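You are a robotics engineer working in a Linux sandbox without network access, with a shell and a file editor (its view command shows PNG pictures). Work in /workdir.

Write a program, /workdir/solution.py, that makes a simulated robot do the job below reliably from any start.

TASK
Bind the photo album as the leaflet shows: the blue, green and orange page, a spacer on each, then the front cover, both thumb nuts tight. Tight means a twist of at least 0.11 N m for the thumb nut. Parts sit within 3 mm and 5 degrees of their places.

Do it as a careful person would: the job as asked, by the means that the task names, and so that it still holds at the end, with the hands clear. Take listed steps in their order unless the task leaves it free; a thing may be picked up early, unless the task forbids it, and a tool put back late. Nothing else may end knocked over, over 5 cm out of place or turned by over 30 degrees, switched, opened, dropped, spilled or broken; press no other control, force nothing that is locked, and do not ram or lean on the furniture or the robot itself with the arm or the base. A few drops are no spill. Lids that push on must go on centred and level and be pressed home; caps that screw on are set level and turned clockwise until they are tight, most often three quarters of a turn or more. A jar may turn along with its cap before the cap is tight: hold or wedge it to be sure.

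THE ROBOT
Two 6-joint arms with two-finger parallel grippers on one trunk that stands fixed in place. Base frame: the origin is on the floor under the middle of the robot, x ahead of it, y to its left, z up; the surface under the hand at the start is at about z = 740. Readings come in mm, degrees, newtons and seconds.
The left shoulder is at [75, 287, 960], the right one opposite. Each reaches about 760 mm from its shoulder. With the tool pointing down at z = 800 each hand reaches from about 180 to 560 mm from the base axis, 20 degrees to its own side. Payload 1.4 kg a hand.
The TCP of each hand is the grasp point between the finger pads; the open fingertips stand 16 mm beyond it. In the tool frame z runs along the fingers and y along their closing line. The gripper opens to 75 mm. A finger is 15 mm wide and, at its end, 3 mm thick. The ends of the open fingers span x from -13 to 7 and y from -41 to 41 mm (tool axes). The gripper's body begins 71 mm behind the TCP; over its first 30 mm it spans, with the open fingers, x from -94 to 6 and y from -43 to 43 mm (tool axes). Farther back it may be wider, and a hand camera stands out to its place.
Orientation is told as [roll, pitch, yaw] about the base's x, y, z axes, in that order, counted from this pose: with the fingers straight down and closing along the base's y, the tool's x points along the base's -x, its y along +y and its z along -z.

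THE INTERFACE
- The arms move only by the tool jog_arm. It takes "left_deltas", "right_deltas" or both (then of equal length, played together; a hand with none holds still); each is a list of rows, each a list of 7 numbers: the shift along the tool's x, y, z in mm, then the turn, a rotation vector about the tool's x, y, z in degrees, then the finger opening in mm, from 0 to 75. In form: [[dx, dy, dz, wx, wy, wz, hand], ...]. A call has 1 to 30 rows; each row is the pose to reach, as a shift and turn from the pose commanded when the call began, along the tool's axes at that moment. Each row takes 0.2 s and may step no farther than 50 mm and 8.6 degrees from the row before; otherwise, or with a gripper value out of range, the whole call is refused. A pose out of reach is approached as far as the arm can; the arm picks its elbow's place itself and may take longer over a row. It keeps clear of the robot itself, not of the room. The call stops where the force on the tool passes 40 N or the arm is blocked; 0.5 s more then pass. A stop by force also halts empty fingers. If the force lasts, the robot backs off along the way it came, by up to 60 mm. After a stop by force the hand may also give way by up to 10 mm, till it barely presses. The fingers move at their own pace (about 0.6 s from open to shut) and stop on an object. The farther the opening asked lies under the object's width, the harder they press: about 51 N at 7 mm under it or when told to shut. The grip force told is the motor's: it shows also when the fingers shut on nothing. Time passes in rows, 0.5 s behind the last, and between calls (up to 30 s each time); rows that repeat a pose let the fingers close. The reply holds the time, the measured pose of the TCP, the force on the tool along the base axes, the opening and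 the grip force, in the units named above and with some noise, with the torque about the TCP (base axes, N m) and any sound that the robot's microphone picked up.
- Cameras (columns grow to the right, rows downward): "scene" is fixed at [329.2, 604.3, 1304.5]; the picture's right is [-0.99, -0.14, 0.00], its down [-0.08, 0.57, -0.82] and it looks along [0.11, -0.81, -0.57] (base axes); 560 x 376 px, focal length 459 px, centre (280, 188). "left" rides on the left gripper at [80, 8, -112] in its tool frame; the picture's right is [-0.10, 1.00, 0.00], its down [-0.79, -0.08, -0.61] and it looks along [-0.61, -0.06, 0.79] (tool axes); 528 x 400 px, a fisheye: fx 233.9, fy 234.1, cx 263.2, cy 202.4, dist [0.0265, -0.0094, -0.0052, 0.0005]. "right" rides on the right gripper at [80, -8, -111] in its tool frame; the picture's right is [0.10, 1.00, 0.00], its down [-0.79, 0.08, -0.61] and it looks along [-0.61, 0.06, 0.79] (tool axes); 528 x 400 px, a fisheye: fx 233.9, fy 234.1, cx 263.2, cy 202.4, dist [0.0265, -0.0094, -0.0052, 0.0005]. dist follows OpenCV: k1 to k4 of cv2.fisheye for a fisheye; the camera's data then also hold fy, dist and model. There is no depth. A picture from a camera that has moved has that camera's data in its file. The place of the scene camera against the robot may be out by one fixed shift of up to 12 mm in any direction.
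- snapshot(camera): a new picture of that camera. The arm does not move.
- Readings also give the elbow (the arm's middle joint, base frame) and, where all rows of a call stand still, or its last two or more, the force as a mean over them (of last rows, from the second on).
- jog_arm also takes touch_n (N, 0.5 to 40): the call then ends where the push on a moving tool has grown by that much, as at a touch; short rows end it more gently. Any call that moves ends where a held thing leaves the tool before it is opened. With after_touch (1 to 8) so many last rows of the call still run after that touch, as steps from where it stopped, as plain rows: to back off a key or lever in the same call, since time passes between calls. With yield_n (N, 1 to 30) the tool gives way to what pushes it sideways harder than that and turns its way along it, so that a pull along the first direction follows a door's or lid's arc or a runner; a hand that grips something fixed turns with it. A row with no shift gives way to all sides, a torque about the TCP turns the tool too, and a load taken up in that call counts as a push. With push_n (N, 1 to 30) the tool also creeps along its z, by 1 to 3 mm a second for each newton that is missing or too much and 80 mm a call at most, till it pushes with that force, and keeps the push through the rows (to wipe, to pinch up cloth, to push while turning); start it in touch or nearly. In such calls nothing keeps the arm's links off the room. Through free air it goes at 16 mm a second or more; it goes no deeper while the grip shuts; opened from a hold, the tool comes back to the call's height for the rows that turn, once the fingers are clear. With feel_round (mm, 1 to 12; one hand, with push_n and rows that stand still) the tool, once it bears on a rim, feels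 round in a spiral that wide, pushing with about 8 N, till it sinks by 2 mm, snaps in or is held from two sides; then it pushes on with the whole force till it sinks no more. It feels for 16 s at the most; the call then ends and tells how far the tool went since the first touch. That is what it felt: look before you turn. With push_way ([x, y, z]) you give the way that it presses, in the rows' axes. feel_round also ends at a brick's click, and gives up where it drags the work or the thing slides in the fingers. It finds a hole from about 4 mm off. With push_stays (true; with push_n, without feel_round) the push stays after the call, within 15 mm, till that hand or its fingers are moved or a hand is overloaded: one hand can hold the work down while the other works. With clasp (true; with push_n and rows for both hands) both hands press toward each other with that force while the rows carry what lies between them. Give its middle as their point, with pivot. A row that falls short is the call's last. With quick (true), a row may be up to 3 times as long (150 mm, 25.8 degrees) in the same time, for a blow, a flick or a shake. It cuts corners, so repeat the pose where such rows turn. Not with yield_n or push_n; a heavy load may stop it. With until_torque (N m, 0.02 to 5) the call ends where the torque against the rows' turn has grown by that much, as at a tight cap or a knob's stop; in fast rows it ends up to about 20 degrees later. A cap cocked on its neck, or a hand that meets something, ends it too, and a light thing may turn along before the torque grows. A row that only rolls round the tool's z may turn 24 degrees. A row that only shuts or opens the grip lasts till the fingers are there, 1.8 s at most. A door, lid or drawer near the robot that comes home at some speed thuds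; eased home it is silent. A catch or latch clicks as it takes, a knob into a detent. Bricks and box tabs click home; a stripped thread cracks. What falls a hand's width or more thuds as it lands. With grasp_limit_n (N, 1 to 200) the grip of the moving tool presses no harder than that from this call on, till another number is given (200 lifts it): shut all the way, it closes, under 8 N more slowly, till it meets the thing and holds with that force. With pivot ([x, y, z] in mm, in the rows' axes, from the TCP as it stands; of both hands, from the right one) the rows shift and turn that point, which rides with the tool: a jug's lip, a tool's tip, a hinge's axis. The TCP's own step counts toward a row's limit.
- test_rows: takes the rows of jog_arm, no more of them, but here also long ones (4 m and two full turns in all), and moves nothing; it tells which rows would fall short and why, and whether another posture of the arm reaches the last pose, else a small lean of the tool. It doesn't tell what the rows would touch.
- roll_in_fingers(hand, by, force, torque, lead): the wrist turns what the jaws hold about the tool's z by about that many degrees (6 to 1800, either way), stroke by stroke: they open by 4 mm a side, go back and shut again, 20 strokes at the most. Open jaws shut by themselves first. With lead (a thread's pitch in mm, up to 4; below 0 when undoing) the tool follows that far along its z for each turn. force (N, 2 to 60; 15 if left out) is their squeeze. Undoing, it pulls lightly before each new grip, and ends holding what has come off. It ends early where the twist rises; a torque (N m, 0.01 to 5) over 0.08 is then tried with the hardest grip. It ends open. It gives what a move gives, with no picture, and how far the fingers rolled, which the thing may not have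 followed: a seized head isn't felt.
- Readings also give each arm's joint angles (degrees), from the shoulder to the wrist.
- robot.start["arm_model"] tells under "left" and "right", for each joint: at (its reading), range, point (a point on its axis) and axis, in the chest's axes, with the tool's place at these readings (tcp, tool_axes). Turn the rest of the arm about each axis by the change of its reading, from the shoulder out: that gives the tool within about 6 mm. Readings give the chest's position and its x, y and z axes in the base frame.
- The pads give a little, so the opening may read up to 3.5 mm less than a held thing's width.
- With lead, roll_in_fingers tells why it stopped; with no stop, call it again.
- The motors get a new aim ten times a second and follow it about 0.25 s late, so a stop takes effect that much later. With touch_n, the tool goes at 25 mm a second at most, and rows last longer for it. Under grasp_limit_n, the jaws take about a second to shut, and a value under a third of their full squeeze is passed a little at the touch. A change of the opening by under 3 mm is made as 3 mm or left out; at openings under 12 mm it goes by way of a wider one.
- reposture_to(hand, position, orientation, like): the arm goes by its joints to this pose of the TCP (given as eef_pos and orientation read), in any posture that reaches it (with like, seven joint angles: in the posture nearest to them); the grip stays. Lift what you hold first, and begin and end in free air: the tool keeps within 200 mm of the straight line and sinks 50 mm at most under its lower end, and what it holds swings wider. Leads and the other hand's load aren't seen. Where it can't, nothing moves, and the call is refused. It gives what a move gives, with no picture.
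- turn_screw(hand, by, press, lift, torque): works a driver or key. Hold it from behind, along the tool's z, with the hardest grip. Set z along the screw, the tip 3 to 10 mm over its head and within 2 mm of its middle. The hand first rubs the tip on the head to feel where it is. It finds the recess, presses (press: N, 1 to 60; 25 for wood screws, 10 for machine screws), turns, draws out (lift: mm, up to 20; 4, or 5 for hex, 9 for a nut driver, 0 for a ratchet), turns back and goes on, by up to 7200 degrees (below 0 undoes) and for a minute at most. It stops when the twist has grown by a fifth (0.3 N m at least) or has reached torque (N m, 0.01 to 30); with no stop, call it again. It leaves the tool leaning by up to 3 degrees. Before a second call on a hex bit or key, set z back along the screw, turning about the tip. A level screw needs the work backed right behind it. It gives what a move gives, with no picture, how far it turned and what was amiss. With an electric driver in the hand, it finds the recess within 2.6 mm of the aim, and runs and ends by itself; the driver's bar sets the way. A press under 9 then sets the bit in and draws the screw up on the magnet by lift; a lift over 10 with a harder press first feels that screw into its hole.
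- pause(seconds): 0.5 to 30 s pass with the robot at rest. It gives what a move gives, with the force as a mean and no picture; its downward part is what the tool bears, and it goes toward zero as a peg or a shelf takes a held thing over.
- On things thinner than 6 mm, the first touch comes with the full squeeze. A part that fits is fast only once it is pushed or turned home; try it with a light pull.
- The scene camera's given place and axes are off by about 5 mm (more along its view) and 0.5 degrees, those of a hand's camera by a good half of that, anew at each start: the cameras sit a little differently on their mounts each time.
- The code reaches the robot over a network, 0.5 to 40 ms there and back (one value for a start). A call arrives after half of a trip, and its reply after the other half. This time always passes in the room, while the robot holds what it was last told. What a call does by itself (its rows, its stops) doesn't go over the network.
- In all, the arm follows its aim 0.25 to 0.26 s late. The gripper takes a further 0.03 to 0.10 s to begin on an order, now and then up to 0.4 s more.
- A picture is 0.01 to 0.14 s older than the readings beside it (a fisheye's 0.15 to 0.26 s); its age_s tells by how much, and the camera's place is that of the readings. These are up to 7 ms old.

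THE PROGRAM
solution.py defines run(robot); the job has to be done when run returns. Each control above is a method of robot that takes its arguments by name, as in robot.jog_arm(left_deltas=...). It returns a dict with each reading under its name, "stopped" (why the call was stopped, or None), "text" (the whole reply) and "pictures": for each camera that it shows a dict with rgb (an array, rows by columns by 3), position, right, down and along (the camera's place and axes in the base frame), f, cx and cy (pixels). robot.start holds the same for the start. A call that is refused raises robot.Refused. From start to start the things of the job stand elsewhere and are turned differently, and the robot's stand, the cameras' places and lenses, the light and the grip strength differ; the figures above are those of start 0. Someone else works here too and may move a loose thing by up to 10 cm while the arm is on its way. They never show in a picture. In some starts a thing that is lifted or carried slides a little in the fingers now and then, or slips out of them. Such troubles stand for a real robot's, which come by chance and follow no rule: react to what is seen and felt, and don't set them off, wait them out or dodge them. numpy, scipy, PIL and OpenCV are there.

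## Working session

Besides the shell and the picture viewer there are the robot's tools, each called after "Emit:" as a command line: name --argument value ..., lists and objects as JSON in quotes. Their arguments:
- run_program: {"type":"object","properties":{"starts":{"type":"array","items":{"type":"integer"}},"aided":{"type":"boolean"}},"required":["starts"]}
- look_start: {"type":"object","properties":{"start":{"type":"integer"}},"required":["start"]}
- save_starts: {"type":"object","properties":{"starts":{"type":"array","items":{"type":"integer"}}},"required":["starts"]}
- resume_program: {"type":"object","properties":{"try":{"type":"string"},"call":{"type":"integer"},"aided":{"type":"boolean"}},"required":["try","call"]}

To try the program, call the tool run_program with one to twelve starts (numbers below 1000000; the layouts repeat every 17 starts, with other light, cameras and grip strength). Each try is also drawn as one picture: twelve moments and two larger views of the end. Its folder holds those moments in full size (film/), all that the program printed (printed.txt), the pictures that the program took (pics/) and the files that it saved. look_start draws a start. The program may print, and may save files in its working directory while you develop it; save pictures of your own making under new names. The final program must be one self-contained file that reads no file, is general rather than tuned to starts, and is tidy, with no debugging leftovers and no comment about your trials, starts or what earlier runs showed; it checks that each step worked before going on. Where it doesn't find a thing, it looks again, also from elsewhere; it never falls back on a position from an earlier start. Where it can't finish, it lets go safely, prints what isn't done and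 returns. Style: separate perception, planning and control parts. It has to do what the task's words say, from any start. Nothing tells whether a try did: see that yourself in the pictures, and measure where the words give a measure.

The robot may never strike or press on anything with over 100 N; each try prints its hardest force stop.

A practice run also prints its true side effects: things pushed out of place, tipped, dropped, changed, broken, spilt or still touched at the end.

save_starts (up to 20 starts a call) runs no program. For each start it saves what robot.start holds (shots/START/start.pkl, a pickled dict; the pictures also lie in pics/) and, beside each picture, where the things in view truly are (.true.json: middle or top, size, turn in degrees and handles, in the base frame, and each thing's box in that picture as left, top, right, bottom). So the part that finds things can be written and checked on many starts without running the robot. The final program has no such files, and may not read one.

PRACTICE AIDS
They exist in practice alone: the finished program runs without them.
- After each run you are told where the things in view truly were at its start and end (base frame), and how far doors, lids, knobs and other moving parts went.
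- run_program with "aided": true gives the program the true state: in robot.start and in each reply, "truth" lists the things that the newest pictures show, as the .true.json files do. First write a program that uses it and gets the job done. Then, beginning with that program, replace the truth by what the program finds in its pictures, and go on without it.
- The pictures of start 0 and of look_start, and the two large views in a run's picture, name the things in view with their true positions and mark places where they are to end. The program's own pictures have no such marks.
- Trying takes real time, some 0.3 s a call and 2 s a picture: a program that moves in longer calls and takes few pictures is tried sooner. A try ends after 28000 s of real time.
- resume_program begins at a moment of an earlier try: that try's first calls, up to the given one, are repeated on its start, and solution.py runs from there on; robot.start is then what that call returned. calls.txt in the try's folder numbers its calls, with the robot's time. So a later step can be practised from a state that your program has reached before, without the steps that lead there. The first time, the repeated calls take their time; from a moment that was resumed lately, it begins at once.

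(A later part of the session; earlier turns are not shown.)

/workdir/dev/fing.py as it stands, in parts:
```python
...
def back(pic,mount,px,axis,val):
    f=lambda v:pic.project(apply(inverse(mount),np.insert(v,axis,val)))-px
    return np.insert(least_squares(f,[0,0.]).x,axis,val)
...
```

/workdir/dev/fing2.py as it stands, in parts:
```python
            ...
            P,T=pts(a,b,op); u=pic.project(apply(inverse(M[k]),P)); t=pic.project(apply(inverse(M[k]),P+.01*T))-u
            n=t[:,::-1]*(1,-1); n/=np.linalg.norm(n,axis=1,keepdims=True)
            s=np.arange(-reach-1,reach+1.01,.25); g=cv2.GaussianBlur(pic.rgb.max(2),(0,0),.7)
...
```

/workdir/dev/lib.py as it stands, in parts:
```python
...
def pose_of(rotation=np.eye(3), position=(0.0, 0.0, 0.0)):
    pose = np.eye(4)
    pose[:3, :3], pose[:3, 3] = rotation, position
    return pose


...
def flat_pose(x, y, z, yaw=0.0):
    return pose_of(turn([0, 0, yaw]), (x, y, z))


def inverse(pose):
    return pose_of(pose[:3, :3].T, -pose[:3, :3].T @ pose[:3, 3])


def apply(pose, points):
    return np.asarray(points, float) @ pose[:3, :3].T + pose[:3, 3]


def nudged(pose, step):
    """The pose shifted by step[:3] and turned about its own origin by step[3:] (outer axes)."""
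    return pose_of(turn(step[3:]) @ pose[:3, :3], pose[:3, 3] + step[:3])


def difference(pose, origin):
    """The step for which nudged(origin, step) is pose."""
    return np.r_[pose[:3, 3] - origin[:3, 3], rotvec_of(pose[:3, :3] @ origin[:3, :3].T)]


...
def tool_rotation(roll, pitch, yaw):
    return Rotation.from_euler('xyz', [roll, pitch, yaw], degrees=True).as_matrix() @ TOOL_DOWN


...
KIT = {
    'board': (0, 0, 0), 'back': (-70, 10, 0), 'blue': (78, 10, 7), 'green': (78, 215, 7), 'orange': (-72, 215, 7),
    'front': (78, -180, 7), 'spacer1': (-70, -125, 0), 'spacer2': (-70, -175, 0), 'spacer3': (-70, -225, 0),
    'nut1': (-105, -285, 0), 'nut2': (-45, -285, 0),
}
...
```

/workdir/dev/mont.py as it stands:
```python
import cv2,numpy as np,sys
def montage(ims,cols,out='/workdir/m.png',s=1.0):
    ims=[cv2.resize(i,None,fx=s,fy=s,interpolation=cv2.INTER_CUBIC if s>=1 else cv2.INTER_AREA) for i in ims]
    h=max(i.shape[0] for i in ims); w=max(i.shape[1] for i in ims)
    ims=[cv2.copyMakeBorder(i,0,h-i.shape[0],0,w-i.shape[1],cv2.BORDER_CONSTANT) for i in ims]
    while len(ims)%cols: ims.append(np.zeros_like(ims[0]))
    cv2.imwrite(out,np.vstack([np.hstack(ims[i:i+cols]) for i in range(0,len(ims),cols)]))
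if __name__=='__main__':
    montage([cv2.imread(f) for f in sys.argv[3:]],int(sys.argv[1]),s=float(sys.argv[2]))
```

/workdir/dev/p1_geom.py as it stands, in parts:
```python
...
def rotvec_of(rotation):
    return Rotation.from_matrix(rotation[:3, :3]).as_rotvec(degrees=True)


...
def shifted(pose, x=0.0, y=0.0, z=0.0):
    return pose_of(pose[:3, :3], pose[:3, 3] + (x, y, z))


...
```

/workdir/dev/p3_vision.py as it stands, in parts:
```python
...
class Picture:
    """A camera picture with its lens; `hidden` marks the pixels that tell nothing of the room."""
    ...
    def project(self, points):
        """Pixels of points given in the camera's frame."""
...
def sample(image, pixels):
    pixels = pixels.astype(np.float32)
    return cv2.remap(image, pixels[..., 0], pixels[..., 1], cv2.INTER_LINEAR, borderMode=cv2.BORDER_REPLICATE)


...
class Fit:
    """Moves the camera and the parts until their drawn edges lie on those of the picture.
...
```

View /workdir/m.png

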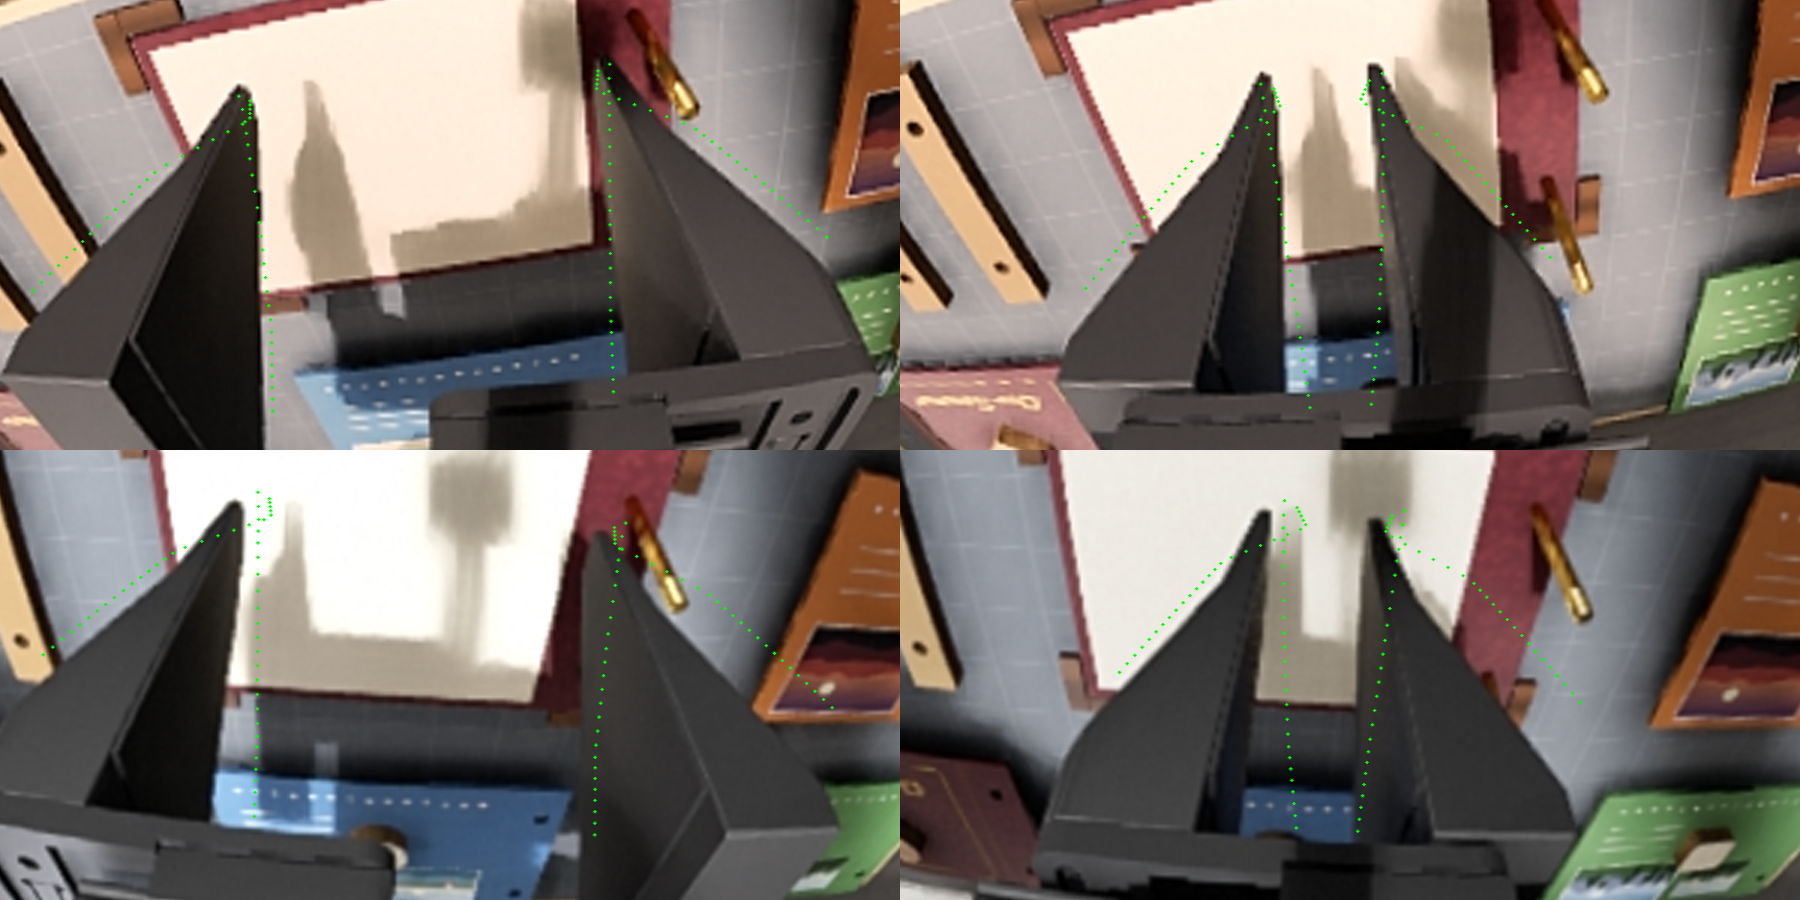

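```bash
cd /workdir; sed -i 's/n=t\[:,::-1\]\*(1,-1)/n=t[:,::-1]*(-1,1)/' dev/fing2.py; python3 dev/fing2.py
```

```text
8 0.8083791208791209 0.21442835319780643
5 0.7967032967032966 0.16262685109762362
3 0.7834821428571429 0.16351421860327287
2 0.7786744505494505 0.1788103274139528
2 0.779532967032967 0.18768084901095577
[[  4.59   0.15  15.36]
 [ -3.94   0.15  15.5 ]
 [ -9.86   0.31  10.1 ]
 [-18.86   0.59   1.  ]
 [-34.01   1.19 -19.  ]
 [-50.65   1.82 -40.  ]] [[  6.83   2.58  15.5 ]
 [  6.88   4.49   5.  ]
 [  6.97   7.52 -12.  ]
 [  7.06  15.37 -31.  ]
 [  7.14  22.42 -48.  ]]
[[-0.74  0.2   0.57 -0.07  0.18 -0.26]
 [ 1.03  0.13  0.11 -0.12  0.32 -0.09]
 [-1.54  0.4   5.57 -0.22  0.17 -0.08]
 [-0.98 -2.2  -1.74 -0.17 -0.16  0.07]
 [-1.4  -1.07 -0.37  0.03  0.26 -0.23]
 [ 0.88  1.92 -1.01 -0.03  0.08  0.04]
 [ 0.45  2.35 -0.57 -0.28 -0.06 -0.11]
 [ 6.17  1.55 -2.04 -0.38  0.25  0.1 ]]
[ 0.32  0.26 -0.03 -0.13  0.01 -0.01] [2.45 1.65 2.58 0.13 0.14 0.13]
left [ 0.45  0.3  -0.35 -0.12  0.04  0.01]
right [ 0.2   0.22  0.3  -0.13 -0.02 -0.03]
```

View /workdir/m.png

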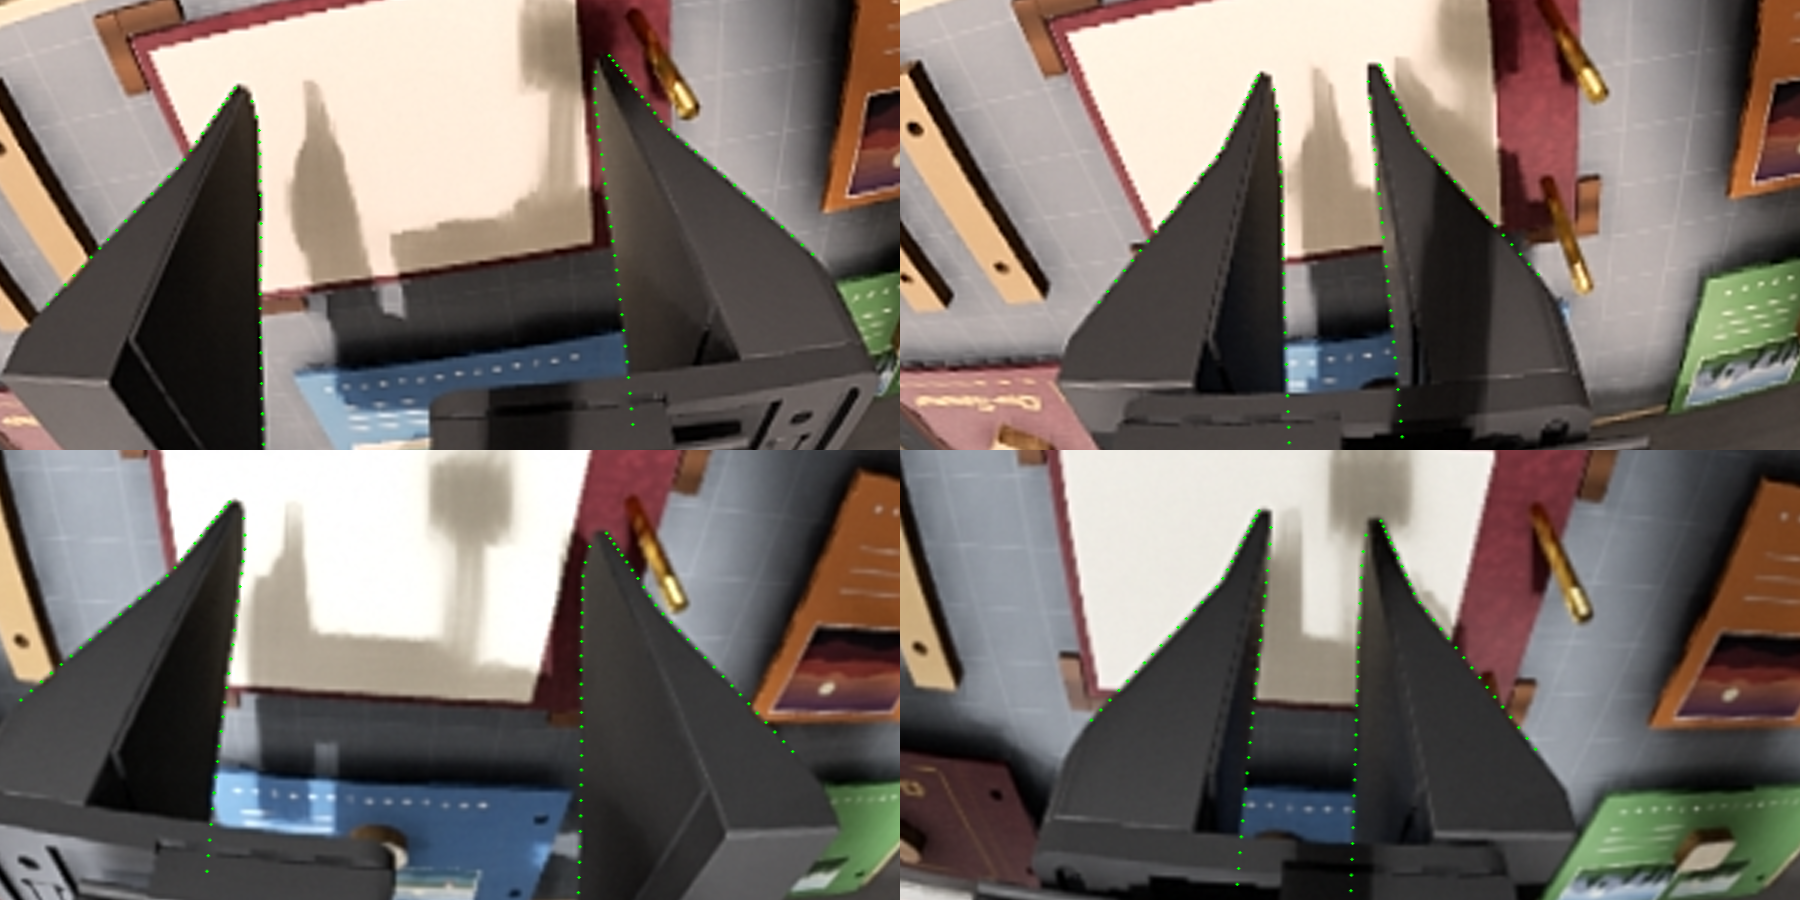

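```bash
cd /workdir; cat >> dev/p3_vision.py <<'E'
class Gripper:
    """The gripper as its own camera sees it: what it hides, and where the camera sits on it."""
    # Outline of one finger (tool frame, y counted from the pad): the pad's far edge, then the back.
    PAD_EDGE = np.array([(4.6, 0.15, 15.4), (-3.9, 0.15, 15.5), (-9.9, 0.3, 10.1), (-18.9, 0.6, 1.0),
                         (-34.0, 1.2, -19.0), (-44.3, 1.6, -32.0)])
    BACK_EDGE = np.array([(6.8, 2.6, 15.5), (6.9, 4.5, 5.0), (7.0, 7.5, -12.0), (7.05, 15.4, -31.0),
                          (7.1, 22.4, -48.0)])
    ROOT = np.array([(7.1, 26, -58), (7.1, 26, -66), (-60, 26, -75), (-90, 0, -75)])

    def __init__(self, mount):
        self.told_mount = self.mount = mount

    def mask(self, picture, opening, margin=3):
        to_camera = inverse(self.mount)
        hidden = np.zeros_like(picture.hidden)
        finger = np.vstack([self.PAD_EDGE[::-1], self.BACK_EDGE, self.ROOT]) + (0, opening / 2, 0)
        body = np.array([(7, y, -59) for y in np.linspace(-64, 64, 9)] + [(7, 64, -200), (7, -64, -200)])
        for outline in (finger, finger * (1, -1, 1), body):
            cv2.fillPoly(hidden, [np.round(picture.project(apply(to_camera, outline))).astype(np.int32)], 1)
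        picture.hidden |= cv2.dilate(hidden, cv2.getStructuringElement(cv2.MORPH_ELLIPSE, (2 * margin + 1,) * 2))

    def outline(self, opening):
        points, tangents = [], []
        for line, sense in ((self.PAD_EDGE, 1), (self.BACK_EDGE, -1)):
            for side in (1, -1):
                corners = (line + (0, opening / 2, 0)) * (1, side, 1)
                for a, b in zip(corners, corners[1:]):
                    count = int(np.linalg.norm(b - a) / 2.5)
                    points.append(a + np.outer((np.arange(count) + 0.5) / count, b - a))
                    tangents.append(np.tile((b - a) * sense * side, (count, 1)))
        return np.vstack(points), np.vstack(tangents)

    def calibrate(self, views):
        """Fits the camera's mount to the dark fingers in (picture, opening) views; gives the share that fits."""
        prior = np.array([3, 3, 3, 0.25, 0.25, 0.25]) ** -2.0
        for reach in (12, 8, 5, 3, 2, 2):
            found = [self.rim(picture, opening, reach) for picture, opening in views]
            for _ in range(3):
                def misses(mount):
                    return np.concatenate([((picture.project(apply(inverse(mount), points)) - pixels) * normals).sum(1)
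                                           for picture, points, pixels, normals, _ in found])
                miss = misses(self.mount)
                jacobian = np.stack([(misses(nudged(self.mount, 0.01 * e)) - miss) / 0.01 for e in np.eye(6)], 1)
                weight = np.concatenate([f[4] for f in found]) / (1 + (3 * miss / reach) ** 2) ** 2 * 2
                step = np.linalg.solve(jacobian.T @ (jacobian * weight[:, None]) + np.diag(prior),
                                       -jacobian.T @ (weight * miss) - prior * difference(self.mount, self.told_mount))
                self.mount = nudged(self.mount, step)
        return np.mean((np.abs(miss) < 0.7) & (weight > 0))

    def rim(self, picture, opening, reach):
        points, tangents = self.outline(opening)
        to_camera = inverse(self.mount)
        pixels = picture.project(apply(to_camera, points))
        along = picture.project(apply(to_camera, points + 0.01 * tangents)) - pixels
        normals = along[:, ::-1] * (-1, 1) / np.linalg.norm(along, axis=1, keepdims=True)
        offsets = np.arange(-reach - 1, reach + 1.01, 0.25)
        profile = sample(cv2.GaussianBlur(picture.rgb.max(2), (0, 0), 0.7),
                         pixels[:, None] + offsets[None, :, None] * normals[:, None])
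        rise = (profile[:, 8:] - profile[:, :-8]) * (profile[:, :-8] < 110)
        best = rise.argmax(1)
        height = rise[np.arange(len(best)), best]
        weight = ((height > 20) & (best > 0) & (best < rise.shape[1] - 1)) * np.minimum(1, height / 60) ** 2
        return picture, points, pixels + offsets[4:-4][best][:, None] * normals, normals, weight


E
cat > dev/p4_kin.py <<'E'
# ======================================================================
# Planning: the arm's kinematics
# ======================================================================

class Chain:
    """The six moving joints of an arm."""

    def __init__(self, model, chest):
        self.used = [k for k, axis in enumerate(model['axis']) if np.any(axis)]
        self.zero = np.array(model['at'])[self.used]
        self.low, self.high = np.array(model['range'])[self.used].T
        self.points = apply(chest, np.array(model['point'])[self.used])
        axes = np.array(model['axis'])[self.used] @ chest[:3, :3].T
        self.axes = axes / np.linalg.norm(axes, axis=1, keepdims=True)
        self.tool = chest @ pose_of(Rotation.from_matrix(np.array(model['tool_axes']).T).as_matrix(), model['tcp'])

    def unfold(self, joints):
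        """The tool's pose and its Jacobian (mm and degrees per degree)."""
        turns = Rotation.from_rotvec(self.axes * (joints - self.zero)[:, None], degrees=True).as_matrix()
        carried, points, axes = np.eye(4), [], []
        for point, axis, rotation in zip(self.points, self.axes, turns):
            points.append(apply(carried, point))
            axes.append(carried[:3, :3] @ axis)
            carried = carried @ pose_of(rotation, point - rotation @ point)
        tool = carried @ self.tool
        return tool, np.vstack([np.radians(np.cross(axes, tool[:3, 3] - points)).T, np.transpose(axes)])

    def forward(self, joints):
        return self.unfold(joints)[0]

    def solve(self, target, joints):
        """The joint angles for a pose, sought from `joints` on; None where it is out of reach."""
        weight = np.array([1, 1, 1, 3, 3, 3.0])
        for _ in range(40):
            tool, jacobian = self.unfold(joints)
            error = difference(target, tool) * weight
            if np.abs(error).max() < 0.005:
                return joints
            jacobian = jacobian * weight[:, None]
            step = np.linalg.solve(jacobian.T @ jacobian + 1e-3 * np.eye(6), jacobian.T @ error)
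            joints = joints + step * min(1.0, 20 / np.abs(step).max())
        return None


E
cat > dev/t7.py <<'E'
from load import *
from scipy.optimize import least_squares
D=pickle.load(open('/workdir/dev/D.pkl','rb'))
def rd(r,c): return pose_of(tool_rotation(*r[c+'_orientation']),r[c+'_eef_pos'])
for s in (2,19,36,53):
    S=pickle.load(open(f'/workdir/runs/004_start{s}/log.pkl','rb'))[0][3]
    chest=pose_of(np.array(S['chest axes']).T,S['chest position'])
    for c in('left','right'):
        ch=Chain(S['arm_model'][c],chest); ds=[d for d in D if d['s']==s and d['c']==c and not (s==36 and d['i']==21)]
        fs=[d for d in ds if d['tag'].startswith('fing')]
        g=Gripper(inverse(rd(fs[0]['r'],c))@Picture(fs[0]['p']).told_pose)
        sh=g.calibrate([(Picture(d['p']),d['r'][c+'_opening']) for d in fs[:3]])
        Q=np.array([np.array(d['r'][c+'_joint angles'])[ch.used] for d in ds])
        e0=np.array([difference(ch.forward(q),rd(d['r'],c)) for q,d in zip(Q,ds)])
        Q=np.array([ch.solve(rd(d['r'],c),q) for q,d in zip(Q,ds)])
        T=[]
        for d in ds:
            pic=Picture(d['p']); g.mask(pic,d['r'][c+'_opening'])
            f=Fit(pic,d['cam'],{n:d['B']@flat_pose(*v) for n,v in KIT.items()},{'camera':np.r_[15,15,15,4,4,4.]},Fit.MEDIUM)
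            T.append(f.camera@inverse(g.mount))
        dq=np.array([ch.solve(t,q)-q for t,q in zip(T,Q)])
        res=lambda x:np.array([difference(t,ch.forward(q+x)) for t,q in zip(T,Q)])
        x=least_squares(lambda x:(res(x)*[1,1,1,3,3,3]).ravel(),np.zeros(6)).x
        print(s,c,round(sh,2),difference(g.mount,g.told_mount),'fk',np.abs(e0).max(0),'\n   off',x,'res sd',res(x).std(0))
        if s==19: print(np.c_[Q,dq])
E
python3 dev/t7.py
```

```text
2 left 0.78 [-0.42 -0.46  0.22 -0.01  0.24 -0.16] fk [0.69 0.54 0.66 0.08 0.1  0.11] 
   off [ 0.23  0.34 -0.43  0.27  0.31 -5.26] res sd [0.92 1.18 0.98 0.22 0.18 0.11]
2 right 0.73 [-0.59 -0.18  0.51  0.06  0.19 -0.25] fk [0.66 0.43 0.63 0.1  0.08 0.11] 
   off [ 0.32 -0.81  1.23 -1.61  0.49  1.34] res sd [1.33 1.14 1.77 0.35 0.22 0.23]
19 left 0.76 [-1.83 -3.2  -1.73 -0.13 -0.11  0.11] fk [0.38 0.59 0.36 0.06 0.08 0.1 ] 
   off [ 0.24  0.36 -0.35  0.1   0.28 -5.26] res sd [1.11 1.03 1.07 0.24 0.26 0.12]
[[ 20.22  25.76 114.91  38.4   89.81  20.12   0.45   0.08  -0.46   0.37   0.17  -5.19]
 [ 31.91  20.5  124.29  36.05  89.83 -57.68   0.38   0.23  -0.52   0.46  -0.01  -5.06]
 [ 11.3   14.74 130.94  34.23  89.89  80.81   0.74  -0.19  -0.06   0.17   0.4   -4.94]
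 [ 13.73  52.    68.31  58.97  89.98  14.23   0.28  -0.08   0.05  -0.27   0.13  -5.13]
 [ 21.75  44.91  83.99  52.18  90.   -68.04   0.28   0.26  -0.44   0.41  -0.11  -5.11]
 [ 39.88  65.83  41.08  64.21  84.2  -40.44   0.17   1.06  -1.73   1.05   0.32  -5.34]
 [ 54.67  43.47  77.66  59.8   89.92 -35.42   0.14   0.81  -0.95   0.35  -0.22  -5.3 ]
 [ 46.3   26.41 119.28  -2.29  60.64 -33.82   0.42   0.33  -0.47   0.71   0.49  -5.62]
 [ 51.37  38.54  92.09  50.36  89.89  51.37   0.18   0.5   -0.43   0.03   0.63  -5.27]
 [ 51.55  38.1   92.57  49.4   89.92  51.96   0.12   0.41  -0.27  -0.08   0.62  -5.35]
 [ 51.53  38.07  92.57  49.42  89.92  51.63   0.16   0.48  -0.39  -0.03   0.62  -5.26]
 [ 51.71  37.81  92.32  49.52  90.11  51.62   0.11   0.54  -0.45   0.08   0.6   -5.34]]
19 right 0.77 [-0.96  0.35  5.79 -0.18  0.15 -0.02] fk [0.46 0.78 0.63 0.11 0.09 0.1 ] 
   off [ 0.34 -0.86  1.29 -1.69  0.47  1.39] res sd [1.21 0.93 1.55 0.38 0.21 0.22]
[[ 47.93  31.28 103.05  46.09  89.84  47.73   0.47  -0.68   1.08  -1.58   0.78   1.72]
 [ 47.91  32.32 101.77  45.7   89.94  48.11   0.51  -0.66   1.1   -1.57   0.82   1.81]
 [ 47.87  32.35 101.86  45.44  90.09  48.16   0.54  -0.67   1.07  -1.51   0.78   1.73]
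 [ 47.91  32.37 101.91  45.52  90.37  47.8    0.52  -0.65   1.06  -1.56   0.85   1.77]
 [ 39.93  42.5   78.64  59.13  90.17  40.03   0.58  -0.93   1.62  -1.92   0.77   1.58]
 [ 56.07  34.91 104.45  10.69 125.75  46.4    0.78  -0.44   1.25  -1.78   1.08   1.16]
 [ 51.12  39.08  83.98  43.86 106.19  49.12   0.76  -0.77   1.53  -1.73   0.9    1.5 ]
 [ 33.22  59.87  52.97  58.17  95.09  32.56   0.49  -2.2    4.26  -3.64   0.83   1.39]
 [ 36.06  79.54  15.77  83.37  90.23 -16.74   0.18  -6.13  11.57  -7.44   0.43   1.54]
 [ 11.41  52.53  69.59  58.74  90.25  10.71   0.19  -1.87   3.15  -3.12   0.29   1.23]
 [  6.73  41.6   88.21  50.29  89.61  76.42   0.08  -1.29   1.82  -1.88   0.27   1.03]
 [ 21.55  45.93  81.11  53.01  90.09 -57.55   0.16  -1.32   2.2   -2.34  -0.05   1.4 ]
 [ 16.82  26.49 116.45  36.96  90.03  15.92   0.35  -1.35   1.52  -1.87   0.35   1.36]
 [ -2.59  13.94 135.61  30.13  90.03  77.4   -0.23  -0.96   0.62  -0.81  -0.     0.76]
 [ -2.32  20.54 125.77  33.39  90.    -1.52  -0.45  -1.51   1.43  -1.76  -0.12   1.07]
 [ -2.5   12.43 158.08 -36.17  87.97  -1.89  -0.09  -1.48   1.59  -1.94  -0.19   0.96]]
36 left 0.76 [-0.98  1.33 -0.87  0.01  0.13  0.09] fk [0.6  0.16 0.53 0.1  0.09 0.11] 
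   off [ 0.24  0.26 -0.34  0.2   0.27 -5.35] res sd [1.03 1.07 1.11 0.24 0.25 0.11]
36 right 0.75 [-1.1  -1.32 -0.19  0.02  0.15 -0.21] fk [0.38 0.54 0.52 0.11 0.13 0.11] 
   off [ 0.27 -0.61  1.05 -1.48  0.39  1.31] res sd [1.24 0.99 1.55 0.33 0.17 0.19]
53 left 0.79 [ 7.37  1.31 -1.86 -0.37  0.19  0.05] fk [0.75 0.52 0.42 0.11 0.12 0.09] 
   off [ 0.23  0.17 -0.31  0.22  0.35 -5.26] res sd [0.88 1.28 1.12 0.26 0.24 0.1 ]
53 right 0.74 [ 0.09  2.31 -0.57 -0.25 -0.02 -0.07] fk [0.49 0.6  0.53 0.12 0.08 0.11] 
   off [ 0.33 -0.77  1.27 -1.71  0.48  1.36] res sd [1.27 0.96 1.55 0.36 0.16 0.2 ]
```

```bash
cd /workdir; cat > dev/explore2.py <<'E'
import pickle
LOG=[]
def run(robot):
    h='left'
    st={'r':robot.start}
    O=[np.array(t['centre']) for t in robot.start['truth'] if t['name']=='back cover'][0]*(1,1,0)
    LOG.append(('start',None,O,{k:v for k,v in robot.start.items() if k!='pictures'}))
    cmd={a:pose_of(tool_rotation(*robot.start[a+'_orientation']),robot.start[a+'_eef_pos']) for a in('left','right')}
    def go(h,T,op=75,hold=1):
        rel=inverse(cmd[h])@T; d=rel[:3,3]; w=rotvec_of(rel)
        n=int(max(1,np.ceil(np.linalg.norm(d)/30),np.ceil(np.linalg.norm(w)/7)))
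        rows=[[*(d*k/n),*(w*k/n),op] for k in range(1,n+1)]
        rows+=[rows[-1]]*hold
        r=robot.jog_arm(**{h+'_deltas':[[float(x) for x in q] for q in rows]}); st['r']=r; cmd[h]=T
        if r['stopped']: print(h,r['stopped'])
    def see(T,tag,op=75,pic=True):
        go(h,T,op)
        p=dict(robot.snapshot(camera=h)['pictures'][h]) if pic else None
        LOG.append((tag,T,p,{k:v for k,v in st['r'].items() if k not in('pictures','truth')}))
    P=lambda p,o:pose_of(tool_rotation(*o),np.array(p)+O)
    go('right',P([0,-330,950],[0,0,0]))
    T0=P([-30,-10,835],[0,-5,0])
    go(h,shifted(T0,z=60))
    for op in(75,40): see(T0,'fing',op)
    see(T0,'fing',75)
    T=T0
    for ax in(2,0,1):
        for s in [1]*8+[-1]*12+[1]*4:
            T=nudged(T,np.eye(6)[ax]*s); see(T,f'st{ax}')
    for k in range(3): see(T,'rest')
    rng=np.random.default_rng(0)
    for k in range(30):
        see(nudged(T0,rng.normal(size=6)*[6,6,6,1.5,1.5,1.5]),'rand')
    pickle.dump(LOG,open('log.pkl','wb'))
E
cat dev/p1_geom.py dev/explore2.py > solution.py
```

```text
(no output)
```

Emit:
run_program --starts '[1]' --aided true

```text
start 1: the program ran to its end; ended at 104 s after 218 calls; force stops 0; side effects: none; picture: runs/005_start1/film.png
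truly, at the start (base frame, mm): album page middle [512.0, 30.0, 762.0], turned -90.0 degrees; album spacer middle [364.0, -105.0, 753.0], turned -90.0 degrees; album page middle [512.0, 235.0, 762.0], turned -90.0 degrees; album spacer middle [364.0, -155.0, 753.0], turned -90.0 degrees; album page middle [362.0, 235.0, 762.0], turned -90.0 degrees; album spacer middle [364.0, -205.0, 753.0], turned -90.0 degrees; front cover middle [512.0, -160.0, 763.0], turned -90.0 degrees; thumb nut middle [329.0, -265.0, 755.0], turned -90.0 degrees; thumb nut middle [389.0, -265.0, 755.0], turned -90.0 degrees; back cover middle [364.0, 30.0, 775.0], turned -90.0 degrees; photo album project board middle [434.0, 20.0, 748.0], turned -90.0 degrees; photo album leaflet middle [719.0, 35.0, 873.0], turned -91.0 degrees
truly, at the end (base frame, mm): album page middle [512.0, 30.0, 762.0], turned -90.0 degrees; album spacer middle [364.0, -105.0, 753.0], turned -90.0 degrees; album page middle [512.0, 235.0, 762.0], turned -90.0 degrees; album spacer middle [364.0, -155.0, 753.0], turned -90.0 degrees; album page middle [362.0, 235.0, 762.0], turned -90.0 degrees; album spacer middle [364.0, -205.0, 753.0], turned -90.0 degrees; front cover middle [512.0, -160.0, 763.0], turned -90.0 degrees; thumb nut middle [329.0, -265.0, 755.0], turned -90.0 degrees; thumb nut middle [389.0, -265.0, 755.0], turned -90.0 degrees; back cover middle [364.0, 30.0, 775.0], turned -90.0 degrees; photo album project board middle [434.0, 20.0, 748.0], turned -90.0 degrees; yellow rainbow t-shirt middle [544.0, -499.0, 773.0], its own corners (two of the hem, then the upper outer ends) [[478.0, -502.0, 741.0], [534.0, -504.0, 741.0], [572.0, -598.0, 741.0], [486.0, -421.0, 746.0]], the middle of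 its top edge [627.0, -505.0, 742.0], 20% lying open; photo album leaflet middle [719.0, 35.0, 873.0], turned -91.0 degrees
```

```bash
cd /workdir; cat > dev/t8.py <<'E'
from load import *
L=pickle.load(open(sys.argv[1]+'/log.pkl','rb')); c='left'
def rd(r,c): return pose_of(tool_rotation(*r[c+'_orientation']),r[c+'_eef_pos'])
S=L[0][3]; O=L[0][2]; L=L[1:]
chest=pose_of(np.array(S['chest axes']).T,S['chest position']); ch=Chain(S['arm_model'][c],chest)
B=flat_pose(O[0]+70,O[1]-10,749); poses={n:B@flat_pose(*v) for n,v in KIT.items()}
g=Gripper(inverse(rd(L[0][3],c))@Picture(L[0][2]).told_pose); print(g.calibrate([(Picture(l[2]),l[3][c+'_opening']) for l in L[:2]]))
out=[]; err=None
for tag,T,p,r in L:
    pic=Picture(p); g.mask(pic,r[c+'_opening'])
    f=Fit(pic,pic.told_pose if err is None else pic.told_pose@err,poses,{'camera':np.r_[15,15,15,4,4,4.]},((40,4),)+Fit.COARSE if err is None else Fit.MEDIUM)
    err=inverse(pic.told_pose)@f.camera
    q0=np.array(r[c+'_joint angles'])[ch.used]; true=f.camera@inverse(g.mount)
    out.append(dict(tag=tag,cmd=T,read=rd(r,c),true=true,q0=q0,qc=ch.solve(T,q0),qr=ch.solve(rd(r,c),q0),qt=ch.solve(true,q0),F=r[c+'_wrist_force']))
pickle.dump((out,ch),open('/workdir/dev/fr.pkl','wb'))
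W,H=620,260; ims=[]
for j in range(6):
    im=np.full((H,W,3),255,np.uint8); n=80
    qc=np.array([o['qc'][j] for o in out[:n]]); lo=qc.min()-.5; hi=qc.max()+.5
    for key,col in(('qc',(0,0,0)),('qr',(0,0,255)),('qt',(0,160,0))):
        v=np.array([o[key][j] for o in out[:n]]); v=v-v.mean()+qc.mean()
        cv2.polylines(im,[np.c_[np.arange(n)*W/n,(hi-v)/(hi-lo)*H].astype(np.int32)],False,col,1,cv2.LINE_AA)
    cv2.putText(im,f'j{j} span {hi-lo:.2f}',(5,15),0,.5,(0,0,0)); ims.append(im)
montage(ims,3)
R=[o for o in out if o['tag']=='rand']
qc,qr,qt=(np.array([o[k] for o in R]) for k in('qc','qr','qt')); s=np.sign(np.diff(qc,axis=0)); big=np.abs(np.diff(qc,axis=0))>0.8
for j in range(6):
    for nm,v in(('read-cmd',(qr-qc)[1:,j]),('true-read',(qt-qr)[1:,j])):
        a=v[big[:,j]&(s[:,j]>0)]; b=v[big[:,j]&(s[:,j]<0)]; print(j,nm,'up %.2f (%.2f) down %.2f (%.2f)'%(a.mean(),a.std(),b.mean(),b.std()),end=' | ')
    print()
print('true-read cart sd',np.array([difference(o['true'],o['read']) for o in R]).std(0),'read-cmd',np.array([difference(o['read'],o['cmd']) for o in R]).std(0))
for o in out[73:78]: print(o['tag'],difference(o['true'],o['cmd']),difference(o['read'],o['cmd']))
E
python3 dev/t8.py runs/005_start1
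```

```text
0.7692307692307693
0 read-cmd up -0.11 (0.14) down 0.08 (0.12) | 0 true-read up 0.20 (0.07) down 0.43 (0.03) | 
1 read-cmd up -0.51 (0.30) down 0.35 (0.30) | 1 true-read up 0.58 (0.06) down 0.64 (0.07) | 
2 read-cmd up -0.11 (0.50) down 0.22 (0.42) | 2 true-read up -0.75 (0.06) down -0.76 (0.08) | 
3 read-cmd up -0.36 (0.35) down 0.34 (0.25) | 3 true-read up 0.53 (0.06) down 0.61 (0.05) | 
4 read-cmd up -0.32 (0.16) down 0.32 (0.10) | 4 true-read up 1.94 (0.07) down 2.11 (0.04) | 
5 read-cmd up -0.18 (0.14) down 0.20 (0.17) | 5 true-read up -0.54 (0.02) down -0.45 (0.07) | 
true-read cart sd [0.61 0.71 0.39 0.1  0.08 0.1 ] read-cmd [1.08 1.65 2.15 0.45 0.45 0.2 ]
st1 [ 3.08  1.4   0.17  1.5  -1.23 -0.68] [-0.2  -1.5   1.4  -0.3  -0.2  -0.03]
st1 [ 3.07  0.42  0.17  1.51 -1.22 -0.69] [ 0.2  -2.    1.4  -0.3  -0.2  -0.03]
rest [ 3.08  0.38  0.17  1.52 -1.22 -0.68] [ 0.2  -2.    1.4  -0.3  -0.2  -0.03]
rest [ 3.08  0.4   0.16  1.52 -1.21 -0.68] [ 0.2  -2.    1.4  -0.3  -0.2  -0.03]
rest [ 3.05  0.42  0.15  1.53 -1.21 -0.68] [ 0.2  -2.    1.4  -0.3  -0.2  -0.03]
```

View /workdir/m.png

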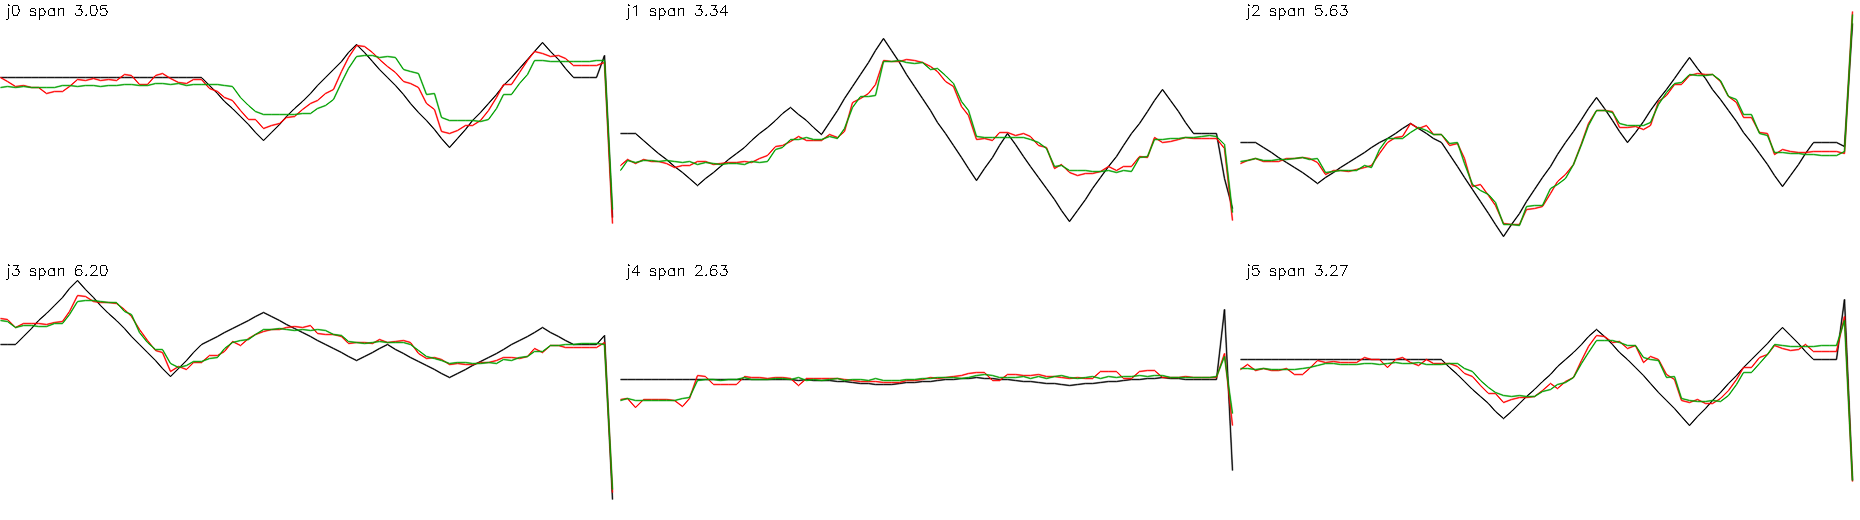

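```bash
cd /workdir; cat > dev/explore3.py <<'E'
import pickle
LOG=[]
def run(robot):
    h='left'; S=robot.start
    st={'r':robot.start}
    O=[np.array(t['centre']) for t in robot.start['truth'] if t['name']=='back cover'][0]*(1,1,0)
    LOG.append(('start',None,O,{k:v for k,v in robot.start.items() if k!='pictures'}))
    ch=Chain(S['arm_model'][h],pose_of(np.array(S['chest axes']).T,S['chest position']))
    cmd={a:pose_of(tool_rotation(*robot.start[a+'_orientation']),robot.start[a+'_eef_pos']) for a in('left','right')}
    def play(h,Ts,op=75):
        rows=[]
        for T in Ts:
            rel=inverse(cmd[h])@T; rows.append([float(x) for x in (*rel[:3,3],*rotvec_of(rel),op)])
        r=robot.jog_arm(**{h+'_deltas':rows}); st['r']=r; cmd[h]=Ts[-1]
        if r['stopped']: print(h,r['stopped'])
    def line(A,B,n): return [nudged(A,difference(B,A)*k/n) for k in range(1,n+1)]
    def go(h,T,op=75):
        d=difference(T,cmd[h]); n=int(max(1,np.ceil(np.linalg.norm(d[:3])/30),np.ceil(np.linalg.norm(d[3:])/7)))
        play(h,line(cmd[h],T,n)+[T],op)
    def see(tag):
        LOG.append((tag,cmd[h],dict(robot.snapshot(camera=h)['pictures'][h]),{k:v for k,v in st['r'].items() if k not in('pictures','truth')}))
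    P=lambda p,o:pose_of(tool_rotation(*o),np.array(p)+O)
    go('right',P([0,-330,950],[0,0,0]))
    T0=P([-30,-10,835],[0,-5,0])
    go(h,shifted(T0,z=60))
    for op in(75,40): go(h,T0,op); see('fing')
    rng=np.random.default_rng(0)
    q0=ch.solve(T0,ch.zero); up=np.sign(ch.solve(shifted(T0,z=5),q0)-q0); up[[0,4,5]]=1
    amp=np.array([0.8,1.6,1.6,1.6,1.2,1.0])*up
    for mode in 'ABCDEF':
        for k in range(8):
            T=nudged(T0,rng.normal(size=6)*[1.5,1.5,1,.4,.4,.4]); q=ch.solve(T,q0)
            if mode=='A': U=shifted(T,z=15); path=[U,U]+line(U,T,5)
            if mode in'BCF':
                U=ch.forward(q+amp+ch.solve(shifted(T,z=8),q)-q); path=[U,U,U]+line(U,T,{'B':5,'C':14,'F':2}[mode])
            if mode=='D': path=[ch.forward(q+amp*a*(-1)**i) for i,a in enumerate(np.linspace(.9,.1,14))]+[T]
            if mode=='E': path=[ch.forward(q+amp*a*(-1)**i) for i,a in enumerate(np.linspace(.6,.1,10)) for _ in(0,1)]+[T]
            play(h,path+[T]); see(mode+'0')
            play(h,[shifted(T,z=-2)]*2); see(mode+'1')
            play(h,[shifted(T,z=-5)]*2); see(mode+'2')
    pickle.dump(LOG,open('log.pkl','wb'))
E
cat dev/p1_geom.py dev/p4_kin.py dev/explore3.py > solution.py
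sed -n '1,/^pickle.dump/p' dev/t8.py > dev/t9.py; cat >> dev/t9.py <<'E'
for m in 'ABCDEF':
    R=[[o for o in out if o['tag']==m+k] for k in '012']
    e=[np.array([difference(o['true'],o['cmd']) for o in r]) for r in R]; er=np.array([difference(o['read'],o['cmd']) for o in R[0]])
    print(m,'read mean',er.mean(0),'true sd',e[0].std(0),'q sd',np.array([o['qt']-o['qc'] for o in R[0]]).std(0))
    for k in(1,2): print('    further',(e[k]-e[0]).mean(0)[:3],(e[k]-e[0]).std(0)[:3],end='')
    print()
E
```

```text
(no output)
```

Emit:
run_program --starts '[1]' --aided true

```text
start 1: the program ran to its end; ended at 246 s after 294 calls; force stops 0; side effects: none; picture: runs/006_start1/film.png
truly, at the start (base frame, mm): album page middle [512.0, 30.0, 762.0], turned -90.0 degrees; album spacer middle [364.0, -105.0, 753.0], turned -90.0 degrees; album page middle [512.0, 235.0, 762.0], turned -90.0 degrees; album spacer middle [364.0, -155.0, 753.0], turned -90.0 degrees; album page middle [362.0, 235.0, 762.0], turned -90.0 degrees; album spacer middle [364.0, -205.0, 753.0], turned -90.0 degrees; front cover middle [512.0, -160.0, 763.0], turned -90.0 degrees; thumb nut middle [329.0, -265.0, 755.0], turned -90.0 degrees; thumb nut middle [389.0, -265.0, 755.0], turned -90.0 degrees; back cover middle [364.0, 30.0, 775.0], turned -90.0 degrees; photo album project board middle [434.0, 20.0, 748.0], turned -90.0 degrees; photo album leaflet middle [719.0, 35.0, 873.0], turned -91.0 degrees
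truly, at the end (base frame, mm): album page middle [512.0, 30.0, 762.0], turned -90.0 degrees; album spacer middle [364.0, -105.0, 753.0], turned -90.0 degrees; album page middle [512.0, 235.0, 762.0], turned -90.0 degrees; album spacer middle [364.0, -155.0, 753.0], turned -90.0 degrees; album page middle [362.0, 235.0, 762.0], turned -90.0 degrees; album spacer middle [364.0, -205.0, 753.0], turned -90.0 degrees; front cover middle [512.0, -160.0, 763.0], turned -90.0 degrees; thumb nut middle [329.0, -265.0, 755.0], turned -90.0 degrees; thumb nut middle [389.0, -265.0, 755.0], turned -90.0 degrees; back cover middle [364.0, 30.0, 775.0], turned -90.0 degrees; photo album project board middle [434.0, 20.0, 748.0], turned -90.0 degrees; yellow rainbow t-shirt middle [544.0, -499.0, 773.0], its own corners (two of the hem, then the upper outer ends) [[478.0, -502.0, 741.0], [534.0, -504.0, 741.0], [572.0, -598.0, 741.0], [486.0, -421.0, 746.0]], the middle of its top edge [627.0, -505.0, 742.0], 20% lying open; photo album leaflet middle [719.0, 35.0, 873.0], turned -91.0 degrees
```

```bash
cd /workdir; python3 dev/t9.py runs/006_start1
```

```text
0.7403846153846154
A read mean [-0.01 -0.26  3.52 -0.25 -0.1   0.05] true sd [0.83 0.74 0.55 0.17 0.21 0.14] q sd [0.19 0.14 0.22 0.2  0.26 0.2 ]
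    further [-0.09  0.14  0.09] [0.38 0.36 0.46]    further [ 0.15 -0.07 -0.18] [0.43 0.42 0.59]
B read mean [-0.09 -0.96  3.16  0.05 -0.56  0.22] true sd [0.78 0.4  0.64 0.11 0.17 0.1 ] q sd [0.08 0.15 0.21 0.21 0.12 0.14]
    further [-0.13  0.24 -0.67] [0.34 0.29 1.09]    further [-0.11  0.31 -0.42] [0.51 0.46 0.8 ]
C read mean [-0.37 -0.69  1.92  0.12 -0.57  0.1 ] true sd [0.31 0.53 0.85 0.09 0.13 0.08] q sd [0.05 0.14 0.19 0.15 0.1  0.08]
    further [-0.12  0.28  0.33] [0.38 0.5  1.12]    further [-0.1   0.28  0.65] [0.59 0.32 0.74]
D read mean [-1.75 -0.07 -0.44  0.02 -0.03  0.01] true sd [0.73 0.87 1.03 0.11 0.12 0.13] q sd [0.06 0.25 0.35 0.2  0.11 0.15]
    further [ 0.07 -0.06  1.85] [0.27 0.25 0.39]    further [ 0.57 -0.5   3.07] [0.46 0.49 0.86]
E read mean [-2.33 -0.03 -1.37  0.08  0.05  0.12] true sd [0.56 0.66 0.65 0.1  0.08 0.11] q sd [0.12 0.1  0.22 0.18 0.08 0.13]
    further [ 0.09 -0.11  1.87] [0.11 0.09 0.26]    further [ 0.56 -0.58  3.95] [0.33 0.25 0.62]
F read mean [-1.88 -0.69  2.15 -0.02 -0.37  0.09] true sd [0.34 1.12 1.01 0.14 0.12 0.13] q sd [0.13 0.21 0.34 0.32 0.12 0.23]
    further [ 0.02  0.09 -0.1 ] [0.3  0.34 0.66]    further [ 0.21 -0.02 -0.3 ] [0.69 0.7  1.03]
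```

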